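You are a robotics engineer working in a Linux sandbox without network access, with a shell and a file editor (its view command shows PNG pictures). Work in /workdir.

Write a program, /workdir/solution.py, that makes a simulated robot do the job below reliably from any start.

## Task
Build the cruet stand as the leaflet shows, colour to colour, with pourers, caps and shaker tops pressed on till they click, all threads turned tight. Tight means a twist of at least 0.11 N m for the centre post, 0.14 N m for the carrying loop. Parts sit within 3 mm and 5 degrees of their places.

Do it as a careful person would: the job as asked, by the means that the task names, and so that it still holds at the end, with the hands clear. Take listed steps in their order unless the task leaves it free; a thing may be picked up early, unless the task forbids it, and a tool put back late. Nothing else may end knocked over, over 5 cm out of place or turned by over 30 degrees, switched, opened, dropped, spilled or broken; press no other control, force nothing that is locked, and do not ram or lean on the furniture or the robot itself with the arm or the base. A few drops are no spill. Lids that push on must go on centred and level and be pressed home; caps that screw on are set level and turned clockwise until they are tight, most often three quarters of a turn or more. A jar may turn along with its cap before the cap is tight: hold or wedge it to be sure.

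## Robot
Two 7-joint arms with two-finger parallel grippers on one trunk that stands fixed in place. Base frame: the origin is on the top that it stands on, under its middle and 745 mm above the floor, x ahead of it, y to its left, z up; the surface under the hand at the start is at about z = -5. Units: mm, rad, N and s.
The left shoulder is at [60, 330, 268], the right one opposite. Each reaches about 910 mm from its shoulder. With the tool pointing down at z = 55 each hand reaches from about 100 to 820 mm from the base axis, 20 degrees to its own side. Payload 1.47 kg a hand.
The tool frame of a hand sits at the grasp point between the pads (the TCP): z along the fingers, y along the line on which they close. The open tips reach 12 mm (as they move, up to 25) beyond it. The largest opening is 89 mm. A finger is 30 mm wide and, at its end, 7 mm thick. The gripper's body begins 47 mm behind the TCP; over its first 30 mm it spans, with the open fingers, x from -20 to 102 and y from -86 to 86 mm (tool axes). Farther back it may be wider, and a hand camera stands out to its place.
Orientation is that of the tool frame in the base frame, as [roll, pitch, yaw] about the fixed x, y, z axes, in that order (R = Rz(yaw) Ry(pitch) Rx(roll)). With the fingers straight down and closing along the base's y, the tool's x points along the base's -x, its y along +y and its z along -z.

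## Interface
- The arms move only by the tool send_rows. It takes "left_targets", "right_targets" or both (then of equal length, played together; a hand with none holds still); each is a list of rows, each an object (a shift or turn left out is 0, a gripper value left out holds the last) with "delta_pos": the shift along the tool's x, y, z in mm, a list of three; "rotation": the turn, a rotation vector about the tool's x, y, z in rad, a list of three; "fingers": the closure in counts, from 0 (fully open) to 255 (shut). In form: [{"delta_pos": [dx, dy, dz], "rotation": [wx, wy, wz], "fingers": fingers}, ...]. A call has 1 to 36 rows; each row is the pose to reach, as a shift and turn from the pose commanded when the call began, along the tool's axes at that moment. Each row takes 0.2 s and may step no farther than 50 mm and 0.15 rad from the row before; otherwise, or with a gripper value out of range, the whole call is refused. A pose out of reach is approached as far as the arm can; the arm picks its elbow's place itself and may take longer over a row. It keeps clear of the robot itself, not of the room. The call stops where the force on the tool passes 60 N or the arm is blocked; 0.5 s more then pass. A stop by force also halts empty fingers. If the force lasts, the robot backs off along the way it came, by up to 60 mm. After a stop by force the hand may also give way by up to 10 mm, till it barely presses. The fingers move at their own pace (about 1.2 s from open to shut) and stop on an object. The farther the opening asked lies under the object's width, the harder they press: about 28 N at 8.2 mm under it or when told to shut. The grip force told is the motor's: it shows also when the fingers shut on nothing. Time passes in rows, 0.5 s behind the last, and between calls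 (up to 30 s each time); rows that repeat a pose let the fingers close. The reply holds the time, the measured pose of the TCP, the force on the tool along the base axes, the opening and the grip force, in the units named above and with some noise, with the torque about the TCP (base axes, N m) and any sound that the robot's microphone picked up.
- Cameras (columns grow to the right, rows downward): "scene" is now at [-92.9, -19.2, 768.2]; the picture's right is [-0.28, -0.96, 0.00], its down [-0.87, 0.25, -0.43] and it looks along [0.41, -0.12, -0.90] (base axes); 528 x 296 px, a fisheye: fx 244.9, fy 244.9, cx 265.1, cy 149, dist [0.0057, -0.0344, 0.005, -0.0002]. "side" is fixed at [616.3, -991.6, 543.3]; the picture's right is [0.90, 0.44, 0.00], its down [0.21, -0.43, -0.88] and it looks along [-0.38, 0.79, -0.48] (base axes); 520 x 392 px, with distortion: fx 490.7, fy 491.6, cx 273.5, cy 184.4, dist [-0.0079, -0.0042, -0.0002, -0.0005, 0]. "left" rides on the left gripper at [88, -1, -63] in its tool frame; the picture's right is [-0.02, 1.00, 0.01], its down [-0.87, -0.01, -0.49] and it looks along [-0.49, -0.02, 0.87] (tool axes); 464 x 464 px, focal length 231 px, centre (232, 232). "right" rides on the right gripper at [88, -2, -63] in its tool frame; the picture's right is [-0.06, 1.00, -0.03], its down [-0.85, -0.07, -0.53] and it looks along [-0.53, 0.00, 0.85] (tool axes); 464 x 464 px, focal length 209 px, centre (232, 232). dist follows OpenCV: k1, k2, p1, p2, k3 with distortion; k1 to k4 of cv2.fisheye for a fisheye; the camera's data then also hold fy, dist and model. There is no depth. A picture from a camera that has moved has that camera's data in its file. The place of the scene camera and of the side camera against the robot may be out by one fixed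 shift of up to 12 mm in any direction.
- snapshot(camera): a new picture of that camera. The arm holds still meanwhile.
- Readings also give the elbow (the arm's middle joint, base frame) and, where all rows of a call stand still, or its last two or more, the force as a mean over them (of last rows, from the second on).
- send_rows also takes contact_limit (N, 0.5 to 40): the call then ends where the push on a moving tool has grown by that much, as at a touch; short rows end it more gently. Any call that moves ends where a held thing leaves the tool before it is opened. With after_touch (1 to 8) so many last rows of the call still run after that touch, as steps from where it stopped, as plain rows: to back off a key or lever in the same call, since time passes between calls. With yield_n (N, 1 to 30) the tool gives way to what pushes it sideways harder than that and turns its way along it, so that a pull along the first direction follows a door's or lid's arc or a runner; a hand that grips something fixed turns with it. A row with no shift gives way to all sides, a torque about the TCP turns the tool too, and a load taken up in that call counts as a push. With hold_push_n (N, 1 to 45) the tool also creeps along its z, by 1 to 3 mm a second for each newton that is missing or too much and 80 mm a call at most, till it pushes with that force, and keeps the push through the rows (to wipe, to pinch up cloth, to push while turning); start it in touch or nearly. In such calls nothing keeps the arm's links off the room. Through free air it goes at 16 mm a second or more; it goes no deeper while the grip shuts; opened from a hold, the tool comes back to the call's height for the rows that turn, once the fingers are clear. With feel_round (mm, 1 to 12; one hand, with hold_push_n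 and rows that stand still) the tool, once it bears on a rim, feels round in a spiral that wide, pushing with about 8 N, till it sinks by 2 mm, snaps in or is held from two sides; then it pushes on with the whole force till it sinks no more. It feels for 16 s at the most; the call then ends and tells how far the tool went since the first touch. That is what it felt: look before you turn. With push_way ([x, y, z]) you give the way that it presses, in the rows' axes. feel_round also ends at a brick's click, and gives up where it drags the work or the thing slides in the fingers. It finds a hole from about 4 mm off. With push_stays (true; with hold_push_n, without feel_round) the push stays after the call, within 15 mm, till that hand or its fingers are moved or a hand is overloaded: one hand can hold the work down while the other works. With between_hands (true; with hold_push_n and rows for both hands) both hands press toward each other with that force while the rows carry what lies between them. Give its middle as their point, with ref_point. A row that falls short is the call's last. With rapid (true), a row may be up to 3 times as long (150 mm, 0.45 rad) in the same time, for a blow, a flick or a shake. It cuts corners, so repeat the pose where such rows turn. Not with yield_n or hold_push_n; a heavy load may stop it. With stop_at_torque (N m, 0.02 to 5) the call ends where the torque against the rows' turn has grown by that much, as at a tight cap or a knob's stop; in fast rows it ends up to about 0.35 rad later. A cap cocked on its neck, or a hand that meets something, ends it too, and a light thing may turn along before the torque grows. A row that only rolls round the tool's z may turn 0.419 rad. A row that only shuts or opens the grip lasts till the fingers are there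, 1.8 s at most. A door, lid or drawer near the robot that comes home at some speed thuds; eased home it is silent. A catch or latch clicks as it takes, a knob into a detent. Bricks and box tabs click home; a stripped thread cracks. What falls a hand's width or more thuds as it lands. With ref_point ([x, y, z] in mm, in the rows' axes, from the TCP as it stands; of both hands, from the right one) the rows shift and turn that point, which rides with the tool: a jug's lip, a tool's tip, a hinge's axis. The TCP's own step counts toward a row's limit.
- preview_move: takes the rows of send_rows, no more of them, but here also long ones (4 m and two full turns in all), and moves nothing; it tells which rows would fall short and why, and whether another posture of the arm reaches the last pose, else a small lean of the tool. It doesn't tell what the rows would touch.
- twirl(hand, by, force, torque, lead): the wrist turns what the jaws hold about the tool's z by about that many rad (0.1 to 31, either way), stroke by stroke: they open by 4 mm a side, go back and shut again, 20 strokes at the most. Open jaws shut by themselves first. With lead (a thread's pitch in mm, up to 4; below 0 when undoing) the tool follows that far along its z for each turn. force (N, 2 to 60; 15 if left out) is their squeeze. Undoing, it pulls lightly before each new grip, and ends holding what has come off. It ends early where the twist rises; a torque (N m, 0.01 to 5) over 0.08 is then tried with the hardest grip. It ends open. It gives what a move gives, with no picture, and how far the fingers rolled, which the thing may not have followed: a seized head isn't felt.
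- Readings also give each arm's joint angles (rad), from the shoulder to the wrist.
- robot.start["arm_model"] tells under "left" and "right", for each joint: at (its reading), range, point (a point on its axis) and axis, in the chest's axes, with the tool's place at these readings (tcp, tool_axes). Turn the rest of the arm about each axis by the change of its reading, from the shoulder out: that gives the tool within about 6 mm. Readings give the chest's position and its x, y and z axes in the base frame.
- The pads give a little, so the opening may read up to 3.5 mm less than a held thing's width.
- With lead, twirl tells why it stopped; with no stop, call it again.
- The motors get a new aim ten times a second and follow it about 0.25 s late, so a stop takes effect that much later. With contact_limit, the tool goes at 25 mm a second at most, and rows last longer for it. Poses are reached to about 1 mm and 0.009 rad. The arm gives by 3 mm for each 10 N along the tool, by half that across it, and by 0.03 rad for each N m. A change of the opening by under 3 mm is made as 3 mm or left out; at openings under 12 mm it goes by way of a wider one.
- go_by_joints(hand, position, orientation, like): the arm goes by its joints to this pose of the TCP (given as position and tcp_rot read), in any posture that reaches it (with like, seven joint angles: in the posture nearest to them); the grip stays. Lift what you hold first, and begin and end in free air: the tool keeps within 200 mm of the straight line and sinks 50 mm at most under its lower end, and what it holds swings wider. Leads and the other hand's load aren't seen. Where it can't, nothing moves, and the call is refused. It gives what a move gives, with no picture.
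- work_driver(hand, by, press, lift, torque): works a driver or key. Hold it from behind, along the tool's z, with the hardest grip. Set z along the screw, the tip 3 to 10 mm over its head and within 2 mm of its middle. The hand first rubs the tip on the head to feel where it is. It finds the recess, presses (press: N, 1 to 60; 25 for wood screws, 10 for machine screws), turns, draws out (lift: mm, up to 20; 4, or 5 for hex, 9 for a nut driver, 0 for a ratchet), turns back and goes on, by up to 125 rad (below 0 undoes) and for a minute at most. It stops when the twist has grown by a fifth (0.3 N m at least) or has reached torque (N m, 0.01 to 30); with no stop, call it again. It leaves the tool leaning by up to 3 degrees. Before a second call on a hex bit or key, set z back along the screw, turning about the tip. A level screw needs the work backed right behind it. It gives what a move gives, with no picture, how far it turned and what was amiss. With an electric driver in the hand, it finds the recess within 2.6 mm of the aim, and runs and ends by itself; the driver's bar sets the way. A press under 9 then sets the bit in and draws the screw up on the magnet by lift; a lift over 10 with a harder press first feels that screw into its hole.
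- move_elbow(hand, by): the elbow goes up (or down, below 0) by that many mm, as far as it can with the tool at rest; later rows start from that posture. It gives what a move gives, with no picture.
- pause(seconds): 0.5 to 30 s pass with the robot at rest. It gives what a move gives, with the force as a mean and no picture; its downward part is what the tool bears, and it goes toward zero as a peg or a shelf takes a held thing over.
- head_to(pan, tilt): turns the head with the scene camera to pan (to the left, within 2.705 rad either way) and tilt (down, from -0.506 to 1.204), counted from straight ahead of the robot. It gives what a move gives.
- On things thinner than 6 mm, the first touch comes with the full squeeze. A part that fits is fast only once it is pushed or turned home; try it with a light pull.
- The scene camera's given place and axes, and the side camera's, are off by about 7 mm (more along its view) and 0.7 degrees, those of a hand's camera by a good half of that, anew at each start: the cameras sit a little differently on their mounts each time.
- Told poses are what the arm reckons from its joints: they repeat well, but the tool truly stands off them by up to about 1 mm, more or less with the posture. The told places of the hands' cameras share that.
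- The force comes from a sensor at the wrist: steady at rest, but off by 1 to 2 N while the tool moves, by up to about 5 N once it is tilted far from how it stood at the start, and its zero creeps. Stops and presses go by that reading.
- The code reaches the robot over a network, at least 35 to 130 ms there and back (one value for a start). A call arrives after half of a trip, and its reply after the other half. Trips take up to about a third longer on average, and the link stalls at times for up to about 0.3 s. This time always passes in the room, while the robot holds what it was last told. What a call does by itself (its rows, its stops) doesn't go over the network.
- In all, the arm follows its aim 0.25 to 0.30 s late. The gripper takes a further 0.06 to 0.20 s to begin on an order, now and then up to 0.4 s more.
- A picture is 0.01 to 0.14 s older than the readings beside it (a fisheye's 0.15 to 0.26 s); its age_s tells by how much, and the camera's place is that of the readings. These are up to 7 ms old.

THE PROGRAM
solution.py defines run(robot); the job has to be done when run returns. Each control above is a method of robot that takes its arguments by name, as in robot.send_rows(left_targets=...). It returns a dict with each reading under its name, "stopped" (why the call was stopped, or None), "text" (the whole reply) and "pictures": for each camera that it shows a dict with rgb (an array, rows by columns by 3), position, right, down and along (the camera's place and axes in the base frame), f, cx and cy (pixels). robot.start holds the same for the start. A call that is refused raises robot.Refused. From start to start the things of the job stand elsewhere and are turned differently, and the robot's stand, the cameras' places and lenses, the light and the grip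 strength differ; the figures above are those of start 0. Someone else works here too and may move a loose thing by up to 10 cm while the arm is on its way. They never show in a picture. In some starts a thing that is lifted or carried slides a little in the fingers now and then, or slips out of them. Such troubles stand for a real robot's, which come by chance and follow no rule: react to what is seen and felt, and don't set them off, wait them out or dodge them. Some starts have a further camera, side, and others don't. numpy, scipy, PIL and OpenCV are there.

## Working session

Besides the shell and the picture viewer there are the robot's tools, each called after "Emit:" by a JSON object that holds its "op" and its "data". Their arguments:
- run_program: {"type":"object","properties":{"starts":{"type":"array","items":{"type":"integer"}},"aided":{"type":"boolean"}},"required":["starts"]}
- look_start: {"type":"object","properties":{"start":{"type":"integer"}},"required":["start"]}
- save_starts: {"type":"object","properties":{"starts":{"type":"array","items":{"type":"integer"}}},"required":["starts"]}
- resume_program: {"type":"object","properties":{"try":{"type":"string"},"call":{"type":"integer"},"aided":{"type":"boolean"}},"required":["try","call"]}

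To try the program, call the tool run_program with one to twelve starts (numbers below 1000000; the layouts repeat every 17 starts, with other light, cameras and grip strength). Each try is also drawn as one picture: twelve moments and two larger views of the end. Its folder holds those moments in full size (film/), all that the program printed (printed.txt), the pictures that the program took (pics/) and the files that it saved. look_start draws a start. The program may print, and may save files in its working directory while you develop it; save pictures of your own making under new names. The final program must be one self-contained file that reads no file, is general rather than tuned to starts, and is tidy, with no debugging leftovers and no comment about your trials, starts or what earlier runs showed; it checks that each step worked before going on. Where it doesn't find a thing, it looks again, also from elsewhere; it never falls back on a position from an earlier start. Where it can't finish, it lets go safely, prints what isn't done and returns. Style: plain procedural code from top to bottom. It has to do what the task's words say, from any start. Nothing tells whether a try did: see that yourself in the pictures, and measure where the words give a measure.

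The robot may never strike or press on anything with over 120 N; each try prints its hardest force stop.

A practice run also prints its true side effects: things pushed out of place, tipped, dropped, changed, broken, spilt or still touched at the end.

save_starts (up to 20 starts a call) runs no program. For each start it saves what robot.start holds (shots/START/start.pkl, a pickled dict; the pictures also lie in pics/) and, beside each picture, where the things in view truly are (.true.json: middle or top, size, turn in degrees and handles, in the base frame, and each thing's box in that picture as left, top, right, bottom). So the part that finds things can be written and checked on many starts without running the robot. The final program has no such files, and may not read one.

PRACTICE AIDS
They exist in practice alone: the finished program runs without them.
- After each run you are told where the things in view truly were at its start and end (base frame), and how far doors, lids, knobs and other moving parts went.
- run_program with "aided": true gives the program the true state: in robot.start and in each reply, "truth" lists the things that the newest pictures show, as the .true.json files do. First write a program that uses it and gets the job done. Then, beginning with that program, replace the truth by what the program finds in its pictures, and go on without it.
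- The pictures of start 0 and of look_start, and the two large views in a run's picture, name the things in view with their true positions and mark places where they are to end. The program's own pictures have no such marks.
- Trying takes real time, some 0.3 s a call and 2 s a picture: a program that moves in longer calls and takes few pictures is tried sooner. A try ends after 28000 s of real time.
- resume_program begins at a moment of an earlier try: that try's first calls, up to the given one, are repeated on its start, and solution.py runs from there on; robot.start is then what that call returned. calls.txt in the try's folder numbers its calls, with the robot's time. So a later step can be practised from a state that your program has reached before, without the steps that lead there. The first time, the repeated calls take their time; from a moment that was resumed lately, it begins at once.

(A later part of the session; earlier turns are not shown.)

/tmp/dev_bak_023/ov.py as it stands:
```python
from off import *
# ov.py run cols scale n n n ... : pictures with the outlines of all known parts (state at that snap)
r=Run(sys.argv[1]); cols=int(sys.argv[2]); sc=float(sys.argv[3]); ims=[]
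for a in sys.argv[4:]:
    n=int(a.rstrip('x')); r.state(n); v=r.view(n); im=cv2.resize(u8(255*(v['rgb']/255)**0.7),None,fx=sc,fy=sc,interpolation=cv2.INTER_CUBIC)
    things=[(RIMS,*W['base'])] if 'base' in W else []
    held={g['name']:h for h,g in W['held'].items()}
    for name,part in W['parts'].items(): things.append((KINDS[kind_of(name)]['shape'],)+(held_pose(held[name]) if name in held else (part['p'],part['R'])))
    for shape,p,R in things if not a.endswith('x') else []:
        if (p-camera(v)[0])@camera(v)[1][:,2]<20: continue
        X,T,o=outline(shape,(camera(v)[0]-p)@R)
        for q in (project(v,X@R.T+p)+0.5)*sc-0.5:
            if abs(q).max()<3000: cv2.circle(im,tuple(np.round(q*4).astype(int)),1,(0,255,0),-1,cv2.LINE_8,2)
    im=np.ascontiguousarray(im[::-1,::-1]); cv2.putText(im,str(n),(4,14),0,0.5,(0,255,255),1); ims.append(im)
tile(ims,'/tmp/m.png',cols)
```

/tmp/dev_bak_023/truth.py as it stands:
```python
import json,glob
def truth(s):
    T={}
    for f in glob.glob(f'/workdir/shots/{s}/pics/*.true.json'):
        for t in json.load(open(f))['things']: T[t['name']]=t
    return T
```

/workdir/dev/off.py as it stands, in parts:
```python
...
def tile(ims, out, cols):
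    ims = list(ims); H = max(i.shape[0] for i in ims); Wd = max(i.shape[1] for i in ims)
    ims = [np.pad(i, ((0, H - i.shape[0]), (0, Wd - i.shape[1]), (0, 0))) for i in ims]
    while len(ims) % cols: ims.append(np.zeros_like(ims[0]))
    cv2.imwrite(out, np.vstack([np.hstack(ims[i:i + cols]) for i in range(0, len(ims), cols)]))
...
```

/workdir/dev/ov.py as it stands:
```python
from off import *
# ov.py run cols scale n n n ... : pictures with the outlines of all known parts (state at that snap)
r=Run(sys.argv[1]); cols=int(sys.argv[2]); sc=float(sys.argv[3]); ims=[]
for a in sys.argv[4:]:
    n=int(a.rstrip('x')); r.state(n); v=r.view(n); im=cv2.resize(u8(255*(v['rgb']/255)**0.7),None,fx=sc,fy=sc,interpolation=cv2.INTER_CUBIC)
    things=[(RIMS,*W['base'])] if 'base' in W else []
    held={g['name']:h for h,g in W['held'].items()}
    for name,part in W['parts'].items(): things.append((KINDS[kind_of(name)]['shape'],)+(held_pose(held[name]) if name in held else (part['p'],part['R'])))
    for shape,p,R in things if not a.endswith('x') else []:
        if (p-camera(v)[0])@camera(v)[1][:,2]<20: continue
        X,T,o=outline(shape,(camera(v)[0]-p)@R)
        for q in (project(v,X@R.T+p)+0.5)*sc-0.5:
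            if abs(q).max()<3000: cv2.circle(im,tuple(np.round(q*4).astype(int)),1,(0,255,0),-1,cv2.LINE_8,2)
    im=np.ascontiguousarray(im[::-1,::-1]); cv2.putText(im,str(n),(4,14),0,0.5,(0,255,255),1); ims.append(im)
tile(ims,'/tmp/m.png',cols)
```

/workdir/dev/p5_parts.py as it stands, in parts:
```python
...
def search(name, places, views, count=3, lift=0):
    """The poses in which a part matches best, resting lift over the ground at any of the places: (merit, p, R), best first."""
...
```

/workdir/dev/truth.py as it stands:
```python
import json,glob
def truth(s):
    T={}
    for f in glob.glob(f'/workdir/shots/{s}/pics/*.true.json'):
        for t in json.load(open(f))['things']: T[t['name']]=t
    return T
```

```bash
cd /workdir/dev; awk '/== yellow pourer 0/,/== yellow pourer 3/' ../runs/028_start52/log.txt | sed 's/  */ /g' | grep -E "measured|left the tool|again|in hand|INSPECT|snap .* left" | cut -c1-160 | head -24;  awk '/== post 0/,/== post 1/' ../runs/028_start52/log.txt | sed 's/  */ /g' | awk '/still/ {f=1} f' | cut -c1-170
```

```text
[1393.1 1829] snap 142 left
[1396.1 1832] snap 143 left
[1396.1 1832] measured yellow pourer 0.0 0.49 0.0 [112.46 645.25 11.82] [-0.98 -0.18 -0.04] [ 0.52 0.91 -0.54] [142, 143]
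[1403.1 1837] snap 144 left
[1411.5 1845] . left [389.7 453.6 169.4] e [-9.19 30.86 -9.2 ] F [ 2.7 -2.9 1.1] T [ 0.23 0.23 -0.19] w 0.0 22.1 stopped (left hand): the held thing left the to
[1415.4 1848] snap 145 left
[1419.0 1851] snap 146 left
[1423.8 1854] snap 147 left
[1423.8 1855] again yellow pourer 0.4 0.34 [356.97 491.77 7.43]
[1425.9 1856] snap 148 left
[1429.0 1859] snap 149 left
[1429.0 1859] measured yellow pourer 0.0 0.34 0.0 [354.63 488.56 6.34] [0.12 0.14 0.98] [-0.58 -1.12 -1.34] [148, 149]
[1433.0 1863] snap 150 left
[1441.2 1870] snap 151 left
[1441.2 1870] in hand yellow pourer 3.5 0.17
[1487.8 1948] snap 152 left
[1492.2 1951] snap 153 left
[1492.2 1951] INSPECT yellow pourer 0.28 [-1.59 -3.51 4.61] 0.12 [152, 153]
[1504.8 1961] INSPECT yellow pourer 0.2 [-2.38 -0.45 1.7 ] 0.01 [154, 155]
[1512.8 1967] snap 156 left
[1515.6 1969] snap 157 left
[1515.6 1970] measured yellow pourer 0.0 0.17 0.0 [319.45 125.39 25.48] [ 0.24 -0.1 0.97] [ 8.1 14.34 -83.17] [156, 157]
[1517.8 1971] snap 158 left
[1520.1 1973] snap 159 left
[124.3 301] still there post 0.57
[128.1 303] . left [367.3 297.4 118.2] e [-0.65 -0.22 -0.1 ] F [ 0.1 0.3 -0.2] T [-0.04 0. 0.01] w 24.1 0.1
[129.5 305] . left [367.2 297.5 118.1] e [-0.75 -0.12 -0.2 ] F [-0.1 0.5 -0.3] T [-0.02 -0.01 0.01] w 11.9 28.1
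[130.6 306] . left [367.2 297.4 158.4] e [-0.75 -0.22 0.1 ] F [-0.2 0.6 -0.7] T [-0.07 0. 0.02] w 11.9 5.9
[132.1 308] . left [305.8 168.5 161.8] e [-0.44 -1.15 1.66] F [0.1 1.3 2.8] T [ 0.24 -0.25 0.05] w 13.7 28.0
[132.1 309] snap 29 left
[132.1 309] in hand post 2.0 -0.01
[133.1 310] . left [305.8 168.5 161.8] e [-0.44 -1.15 1.66] F [0.4 1.3 2.8] T [ 0.25 -0.2 0.05] w 13.7 27.9
[134.2 311] . left [306.1 168.5 162.7] e [-0.14 -1.15 38.56] F [-0.2 0.9 2. ] T [ 0.21 -0.13 0.04] w 13.7 27.5 stopped in row 2 (left hand): the force on the tool changed
[135.3 313] . left [306.4 168.9 163.8] e [ 0.16 -0.75 39.66] F [0.1 1.7 1.3] T [ 0.12 -0.16 0.05] w 13.3 27.8 stopped in row 3 (left hand): the force on the tool changed 
[135.3 313] poke 0 0 33.66 [0. 0. 0.]
[136.1 314] . left [306.4 169.1 169.2] e [0. 0.2 0.4] F [0.1 0.6 2.5] T [ 0.16 -0.11 0.03] w 11.9 27.8
[136.1 314] grip post ('right', 0, 0, 0.0, 0.6, 1.0) [ 0.73 -0.25 0.07 2.42 0.02 0.97 0. ]
[136.1 314] grip post ('right', 0, 0, 0.0, 0.6, 1.0) [ 0.73 -0.25 0.07 2.42 0.02 0.97 0. ]
[136.1 315] grip post ('right', 0, 0, 0.0, 0.6, 1.0) [ 0.73 -0.25 0.07 2.42 0.02 0.97 0. ]
[139.1 318] . left [323.2 -55.8 148.7] e [-0.77 -1.39 -0.44] F [ 0.1 0.3 -0.2] T [-0.05 0.01 0. ] w 0.0 22.6 stopped (left hand): the held thing left the tool; the comman
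[140.6 320] . left [330.9 169.6 173.2] e [-0.6 0.29 -0.19] F [ 0.3 -0.1 0.4] T [-0.01 0.02 0.01] w 0.0 22.8
[142.7 321] . left [330.8 169.5 173.1] e [-0.7 0.19 -0.29] F [ 0.1 -0.1 0.1] T [-0.01 0. 0.01] w 88.6 0.1
[142.7 322] snap 30 left
[144.8 323] . left [306.3 144.7 172.6] e [-0.62 -0.04 -0.79] F [ 0.3 -0.1 -0.3] T [0.04 0.03 0.03] w 88.6 0.0
[144.8 323] snap 31 left
[144.8 324] base 0.86 [-0.4 -0.33 -0.24] 4.43
[144.8 324] == post 1
```

```bash
cd /workdir/dev; python ov.py 028_start52 4 0.66 29 148 149 150 151x 152x 153x 155x
```

```text
(no output)
```

View /tmp/m.png

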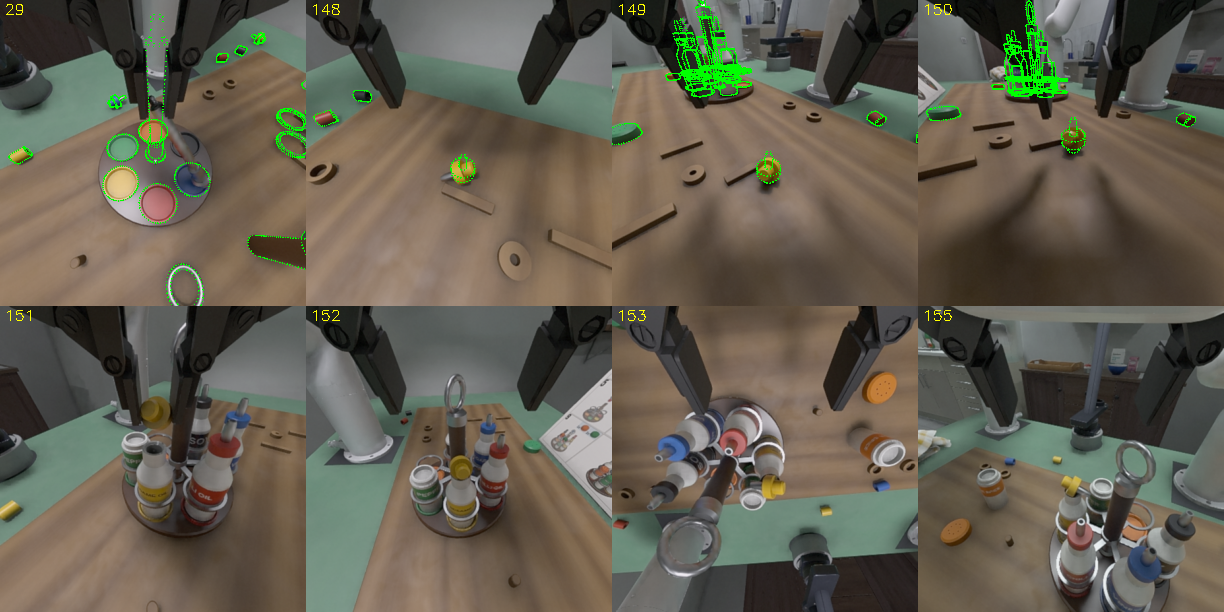

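```bash
cd /workdir/dev; grep -a -h "in hand" ../runs/02[578]_start*/log.txt | python -c "
import sys,collections
D=collections.defaultdict(list)
for l in sys.stdin: w=l.split(); D[w[-3]].append((float(w[-1]),float(w[-2])))
for k,v in D.items(): print(k,len(v),sorted(v)[:6])"; grep -a -h "INSPECT" ../runs/02[578]_start*/log.txt | python -c "
import sys,collections,re
D=collections.defaultdict(list);E=collections.defaultdict(list)
for l in sys.stdin: m=re.search(r'(\w+) (-?\d\.\d+) \[(.*?)\]',l); D[m[1]].append(float(m[2])); E[m[1]].append(float(m[3].split()[2]))
for k,v in D.items(): print(k,len(v),sorted(v)[:6],sorted(E[k])[:3],sorted(E[k])[-3:])"; ls /workdir/*.png /workdir/dev/*.png /tmp/*leaf* 2>/dev/null; ls /workdir/runs/005_start0 | head -30
```

```text
post 27 [(-0.01, 2.0), (0.38, 1.5), (0.39, 2.0), (0.4, 1.5), (0.43, -1.0), (0.45, -2.0)]
plate 23 [(0.37, 0.5), (0.38, 0.5), (0.4, 1.5), (0.41, 0.5), (0.41, 1.5), (0.42, 0.5)]
sleeve 23 [(0.55, -0.5), (0.61, 0.0), (0.64, 0.0), (0.64, 0.5), (0.65, 0.5), (0.67, 0.5)]
loop 24 [(0.37, -1.5), (0.37, -1.5), (0.38, -3.5), (0.39, 0.0), (0.41, -0.5), (0.43, -0.5)]
cruet 86 [(0.33, 0.5), (0.36, 1.0), (0.38, 0.0), (0.38, 1.5), (0.39, -2.0), (0.39, -1.0)]
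shaker 40 [(0.41, 0.0), (0.42, 0.0), (0.43, -1.5), (0.43, -1.5), (0.44, -1.0), (0.44, -0.5)]
pourer 71 [(0.17, 3.5), (0.31, 0.0), (0.35, -0.5), (0.41, -0.5), (0.42, -1.5), (0.42, -1.0)]
cap 68 [(0.34, -0.5), (0.39, -0.5), (0.45, 3.5), (0.46, -1.0), (0.47, 1.0), (0.47, 2.0)]
top 32 [(0.47, -0.5), (0.47, 1.0), (0.48, -0.5), (0.49, -0.5), (0.49, 0.0), (0.49, 0.0)]
post 40 [0.4, 0.4, 0.42, 0.43, 0.43, 0.43] [-0.71, -0.41, -0.37] [2.54, 2.69, 2.87]
plate 23 [0.56, 0.57, 0.58, 0.58, 0.58, 0.59] [-1.77, -1.46, -1.24] [0.14, 0.24, 0.24]
sleeve 23 [0.57, 0.58, 0.59, 0.62, 0.63, 0.63] [-0.85, -0.64, -0.53] [0.74, 0.78, 0.89]
loop 33 [0.11, 0.13, 0.38, 0.39, 0.39, 0.4] [-1.15, -1.11, -1.04] [3.0, 3.7, 4.16]
cruet 86 [0.45, 0.46, 0.46, 0.46, 0.46, 0.46] [-2.93, -2.65, -2.61] [1.72, 1.75, 2.26]
shaker 40 [0.47, 0.48, 0.48, 0.48, 0.49, 0.49] [-2.64, -2.52, -2.49] [-0.42, -0.08, -0.01]
pourer 71 [0.2, 0.28, 0.46, 0.47, 0.47, 0.48] [-2.35, -2.09, -1.67] [1.02, 1.7, 4.61]
cap 74 [0.16, 0.17, 0.2, 0.22, 0.27, 0.34] [-4.49, -1.57, -1.49] [0.55, 0.67, 1.89]
top 32 [0.57, 0.6, 0.61, 0.62, 0.62, 0.63] [-1.64, -0.83, -0.61] [0.93, 0.94, 1.29]
b0.pkl
b1.pkl
b2.pkl
b3.pkl
b4.pkl
b5.pkl
b6.pkl
b7.pkl
b8.pkl
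calls.txt
cap0.pkl
cap1.pkl
cap2.pkl
cruet0.pkl
cruet1.pkl
film
film.png
loop0.pkl
loop1.pkl
loop2.pkl
pics
plate0.pkl
plate1.pkl
plate2.pkl
post0.pkl
post1.pkl
pourer0.pkl
pourer1.pkl
pourer2.pkl
printed.txt
```

```bash
cd /workdir; ls runs/003_start0 runs/003_start0/pics runs/005_start0/*.pkl runs/006_start0 | tr '\n' ' ' | cut -c1-1500; grep -n -i "leaf" dev/e[1-5].py | head
```

```text
runs/005_start0/b0.pkl runs/005_start0/b1.pkl runs/005_start0/b2.pkl runs/005_start0/b3.pkl runs/005_start0/b4.pkl runs/005_start0/b5.pkl runs/005_start0/b6.pkl runs/005_start0/b7.pkl runs/005_start0/b8.pkl runs/005_start0/cap0.pkl runs/005_start0/cap1.pkl runs/005_start0/cap2.pkl runs/005_start0/cruet0.pkl runs/005_start0/cruet1.pkl runs/005_start0/loop0.pkl runs/005_start0/loop1.pkl runs/005_start0/loop2.pkl runs/005_start0/plate0.pkl runs/005_start0/plate1.pkl runs/005_start0/plate2.pkl runs/005_start0/post0.pkl runs/005_start0/post1.pkl runs/005_start0/pourer0.pkl runs/005_start0/pourer1.pkl runs/005_start0/pourer2.pkl runs/005_start0/shaker0.pkl runs/005_start0/shaker1.pkl runs/005_start0/sleeve0.pkl runs/005_start0/sleeve1.pkl runs/005_start0/top0.pkl runs/005_start0/top1.pkl  runs/003_start0: a0.pkl calls.txt film film.png l0.pkl l1.pkl l2.pkl l3.pkl l4.pkl l5.pkl l6.pkl l7.pkl l8.pkl pics printed.txt solution.py  runs/003_start0/pics: 000_left.json 000_left.png 000_right.json 000_right.png 000_scene.json 000_scene.png 000_side.json 000_side.png 002_right.json 002_right.png 003_right.json 003_right.png 005_right.json 005_right.png 008_right.json 008_right.png 010_right.json 010_right.png 012_right.json 012_right.png 015_right.json 015_right.png 017_right.json 017_right.png 019_right.json 019_right.png 022_right.json 022_right.png 024_right.json 024_right.png  runs/006_start0: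 calls.txt film film.png pics printed.txt s0.pkl s1.pkl solution.py 
```

```bash
cd /workdir/dev; python - <<'E'
from off import *
fs=sorted(glob.glob('/workdir/runs/003_start0/pics/*_right.png'))
ims=[cv2.imread(f) for f in fs]
w=[(i.min(2)>120).mean() for i in ims]; print(np.round(w,2))
o=np.argsort(w)[::-1]
tile([ims[k][::-1,::-1] for k in sorted(o[:3])],'/tmp/m.png',3)
E
```

```text
[0.13 0.14 0.15 0.29 0.3  0.25 0.3  0.31 0.26 0.29 0.3  0.25]
```

View /tmp/m.png

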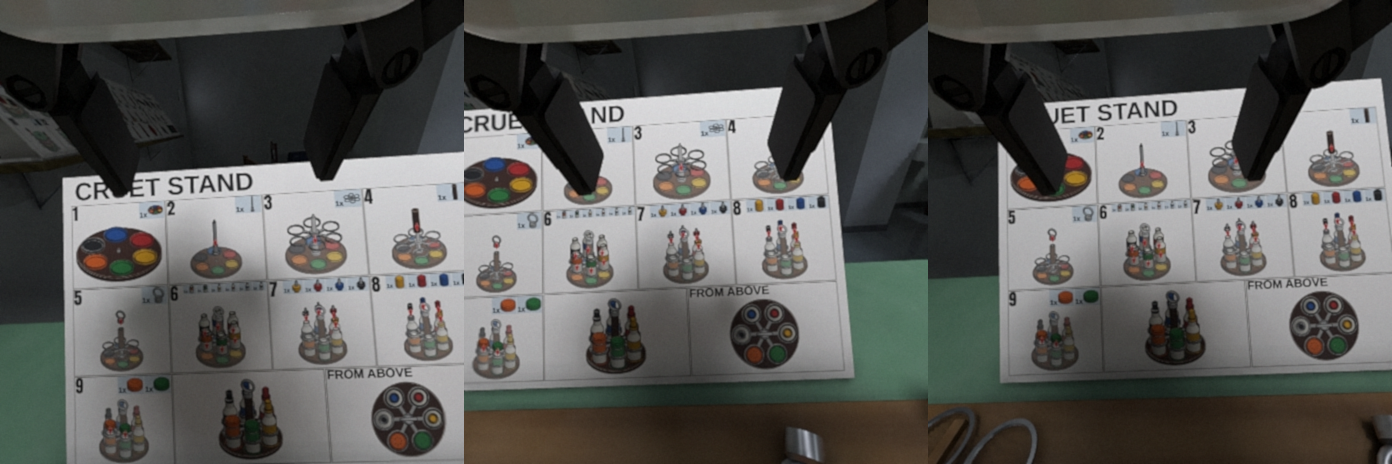

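```bash
cd /workdir/dev; python r1.py 028; python r1.py 027; grep -a -h "no route" ../runs/028_start{52,61}/log.txt | cut -c1-150 | awk 'NR<5 || NR>20'; ./ls2 028_start48 028_start49 028_start50 028_start51 028_start54 028_start62 028_start55 028_start56 | sed 's/np.float64(//g' | grep -E "#|REFUSED|NOROUTE|STOP|\{[bg]|REACH|p[0-9]+ p|M0\.[0-3]|I0\.[0-3]" | cut -c1-250
```

```text
48 r [ 0.57 -0.5  -0.1   2.53  1.77 -0.3   0.29] - [ 505. -262.  340.] b15 s0 oth 557 [20 30 49] mast 339 self 281 foot 278
48 r [ 0.89 -0.48 -0.08  2.48  2.08 -0.57  0.85] - [ 438. -181.  316.] b21 s0 oth 489 [20 30 49] mast 292 self 261 foot 196
50 r [-0.28 -0.77  0.46  2.69 -1.62 -0.47  0.76] - [ 407. -103.  318.] b24 s0 oth 387 [20 51 50] mast 260 self 235 foot 257
51 l [ 0.93  0.24  0.52  1.88 -0.54  1.07 -1.44] held [ 216. -187.  205.] b5 s0 oth 150 [20 51  9] mast 148 self 373 foot 373
52 r [ 1.08  0.32  0.31  1.76 -0.5   1.12 -1.39] - [250. 196. 199.] b7 s0 oth 140 [16 51 10] mast 157 self 426 foot 399
54 l [ 1.07  0.31  0.18  2.21  1.55  0.73 -2.35] - [ 123. -216.  114.] b3 s0 oth 106 [ 0 50  1] mast 180 self 354 foot 366
55 r [ 0.87  0.53  0.56  2.04 -2.54  0.12 -0.93] - [ 94. 241.  67.] b49 s0 oth 96 [20 50  3] mast 133 self 356 foot 337
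55 r [ 0.78  0.39  0.61  2.35  0.1   0.22 -0.85] - [121. 169.  42.] b3 s0 oth 104 [ 0 50  3] mast 125 self 330 foot 345
55 l [ 0.9   0.21  0.54  1.76 -0.48  1.21 -1.5 ] - [ 228. -185.  259.] b5 s1 oth 154 [20 51 11] mast 152 self 394 foot 318
61 r [-0.57 -0.63 -0.22  3.07  1.99  0.14 -2.32] - [ 268. -547.  112.] b3 s0 oth 599 [20 20 20] mast 271 self 151 foot 155
64 r [0.83 0.88 0.25 0.51 0.41 1.47 1.2 ] - [392. 312. 383.] b9 s0 oth 198 [ 0 51 50] mast 237 self 521 foot 554
49 l [1.19 1.17 0.17 0.83 0.66 1.08 1.46] - [ 153. -420.   79.] b30 s0 oth 130 [20 50  3] mast 189 self 478 foot 433
50 r [-0.06 -0.84  0.36  2.7  -1.71 -0.43  0.63] - [367. -72. 341.] b21 s0 oth 368 [20 51 50] mast 270 self 224 foot 239
50 r [-0.17 -0.85  0.53  2.56 -1.98 -0.69  0.81] - [312. -40. 318.] b50 s0 oth 351 [15 51 50] mast 237 self 224 foot 212
54 l [-0.49 -0.69  1.17  2.85 -2.5  -0.54  0.6 ] - [223. 233.  61.] b64 s0 oth 304 [ 0 51 10] mast 194 self 165 foot 30
54 l [-0.36 -0.76  1.1   2.83 -2.56 -0.64  0.72] - [213. 225.  82.] b70 s0 oth 303 [ 1 51 10] mast 174 self 167 foot 26
54 l [ 1.09  0.32  0.16  2.21  1.55  0.74 -2.36] - [ 121. -214.  109.] b3 s0 oth 102 [ 0 50  1] mast 182 self 354 foot 363
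54 r [ 0.79 -0.39 -0.31  2.48  1.76 -0.21  0.73] - [ 523. -222.  302.] b52 s0 oth 547 [20 30 50] mast 339 self 295 foot 281
58 r [-0.08 -0.79  1.25  2.87 -2.23 -0.88 -1.77] - [  77. -172.   59.] b17 s0 oth 421 [ 0 50  7] mast 174 self 105 foot 10
[1082.7 1488] no route right [0.36 0.22 0.08 2.17 0.5  0.68 1.59] [ 1.07  0.32  0.32  1.76 -0.5   1.11 -1.4 ]
[1162.0 1580] no route right [0.64 0.15 0.14 2.18 0.02 1.16 0.1 ] [ 1.02  0.29  0.36  1.81 -0.51  1.06 -1.49]
[688.9 1032] no route right [-0.41  0.79  0.08  1.42  0.56  1.08  2.44] [0.63 0.28 0.15 2.19 0.21 0.69 1.38]
[688.9 1033] no route right [-0.41  0.79  0.08  1.42  0.56  1.08  2.44] [0.66 0.45 0.12 1.89 0.13 1.07 1.48]
[1364.0 1764] no route left [0.69 0.15 0.24 2.45 0.61 0.32 1.9 ] [ 1.08  0.71  0.32  1.25 -0.49  1.44 -0.83]
[1364.0 1766] no route left [0.69 0.15 0.24 2.45 0.61 0.32 1.9 ] [ 1.1   0.79  0.29  1.1  -0.43  1.56 -0.63]
[1364.0 1767] no route left [0.69 0.15 0.24 2.45 0.61 0.32 1.9 ] [ 1.11  0.86  0.27  0.96 -0.36  1.66 -0.43]
# 028_start48
672 yellow cruet 0: M0.49 <L,-20,0,0.0,0.2,1.6> S0.47 NOROUTE H2.0/0.48 p1 I0.49 [-1.44 -1.77 -0.49]
714 green shaker 0: M0.61 <R,-20,0,0.0,0.2,9.0> S0.56 REFUSED NOROUTE NOROUTE H-2.0/0.51 p-2 I0.58 [-0.2 -0.09 -1.77]
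807 black pourer 0: M0.17 A M0.42 <R,-45,0,0.0,1.8,3.0> S0.18
833 black pourer 1: M0.23 A M0.54 <R,90,0,4.3,5.1,9.3> S0.54 H1.0/0.44 p3 *snap I0.51 [0.91 0.03 0.41]
1283 green top 0: M0.72 <R,-20,0,1.8,2.0,8.8> S0.56 REFUSED REFUSED REFUSED H-1.0/0.65 p2 *snap I0.69 [0.74 1.22 0.94]
# 028_start49
# 028_start50
596 red cruet 0: M0.57 <L,-20,0,0.0,0.2,2.0> S0.47 H-1.0/0.41 p8 p8 p8 p8 p8 p8 I0.51 [-0.58 0.73 0.53]
669 yellow cruet 0: M0.56 <L,-20,0,0.0,0.2,2.9> S0.5 NOROUTE H1.0/0.45 p1 I0.49 [0.73 -0.77 1.05]
794 black pourer 0: M0.1 A A A A M0.23 A M0.03 A A M0.46 <R,-60,0,3.0,5.1,7.1> S0.39 H8.0/0.48 *snap p-1 I0.53 [-1.14 1.05 -0.37]
1227 green top 0: M0.68 <R,-20,0,1.8,2.1,9.5> S0.62 NOROUTE NOROUTE REFUSED H-0.5/0.64 p2 *snap I0.62 [-0.82 -0.12 -1.64]
# 028_start51
680 green shaker 0: M0.57 <L,-20,0,0.0,0.2,3.8> S0.51 H-2.0/0.5 p-2 REFUSED I0.49 [0.48 -1.37 -1.91]
1039 red cap 0: M0.62 <L,-45,-1.6> S0.65 REACH
# 028_start54
1017 yellow pourer 1: M0.46 <R,75,0,2.5,2.9,4.3> S0.26 H-0.5/0.56 p13 p13 p13 p13 p0 *snap I0.63 [-2.06 -0.3 -0.96]
1263 red cap 0: M0.73 <R,-35,1.2> S0.71 REACH
1350 yellow cap 0: NOROUTE M0.73 <L,-35,-1.6> S0.7 REACH REFUSED
1455 green top 0: M0.65 <R,-20,0,1.8,2.2,6.1> S0.56 NOROUTE H-0.5/0.6 p1 *snap I0.63 [0.38 0.59 -0.13]
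# 028_start62
1214 yellow cap 1: M0.61 <L,-45,0,0.6,2.1,3.7> S0.74 H-0.5/0.75 p17 p17 p17 p17 p17 p17 p17 p1 *snap I0.67 [-0.92 -0.3 -0.34]
# 028_start55
659 yellow cruet 0: M0.55 <R,-30,0,0.3,0.9,2.4> S0.51 H-2.0/0.45 p4 p4 p4 p0 I0.45 [-1.06 -0.6 1.7 ]
855 blue pourer 0: M0.46 <L,75,0,2.6,3.4,5.7> S0.57 H-1.0/0.52 p12 p13 p13 p12 p12 p12 p12 p12 p12 p12 p12 p12 p12
1094 black cap 0: NOROUTE M0.75 <L,-35,0,1.1,3.6,4.7> S0.83 H0.0/0.83 p2 *snap I0.58 [0.61 -0.33 -0.94]
1260 red cap 0: REFUSED REFUSED M0.62 <R,-35,1.2> S0.78
1368 yellow cap 0: M0.66 <R,-45,0,1.0,4.6,5.9> S0.77 H1.5/0.72 p19 p19 p3 *snap I0.62 [-0.08 0.12 -0.62]
1433 green top 0: M0.69 <L,-20,0,2.9,3.2,4.5> S0.47 REFUSED H-1.0/0.71 *snap p-1 I0.6 [-0.06 -0.32 -0.09]
# 028_start56
```

```bash
cd /workdir; ls dev; wc -l dev/p*.py solution.py; cat dev/build.sh
```

```text
bases.pkl
build.sh
c1.py
c2.py
c3.py
c4.py
c5.py
c6.py
c7.py
c8.py
c9.py
cr.py
devlog.py
devres.py
ds.py
e1.py
e10.py
e11.py
e12.py
e13.py
e14.py
e15.py
e16.py
e2.py
e3.py
e4.py
e5.py
e6.py
e7.py
e8.py
e9.py
ed.py
explib.py
g1.py
g2.py
g3.py
g4.py
g5.py
h1.py
h10.py
h2.py
h3.py
h4.py
h5.py
h6.py
h7.py
h8.py
h9.py
kin.py
lg
lq
ls1
ls2
mont.py
names.py
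ob.py
off.py
ov.py
p1_head.py
p2_arm.py
p3_eye.py
p4_shape.py
p5_parts.py
p6_survey.py
p7_grip.py
p8_job.py
p9_run.py
r1.py
r2.py
s1.py
s2.py
s3.py
s4.py
s5.py
t1.py
t2.py
t3.py
t4.py
truth.py
v1.py
vis.py
    44 dev/p1_head.py
   370 dev/p2_arm.py
    77 dev/p3_eye.py
   111 dev/p4_shape.py
   264 dev/p5_parts.py
   203 dev/p6_survey.py
   352 dev/p7_grip.py
   270 dev/p8_job.py
    88 dev/p9_run.py
  1808 solution.py
  3587 total
#!/bin/bash
# build.sh [last part]: concatenates the parts into ../solution.py
cd /workdir/dev
cat p1_head.py devlog.py p[2-8]_*.py > ../solution.py
printf '\n\n' >> ../solution.py
cat ${1:-p9_run.py} >> ../solution.py
python names.py ../solution.py
```

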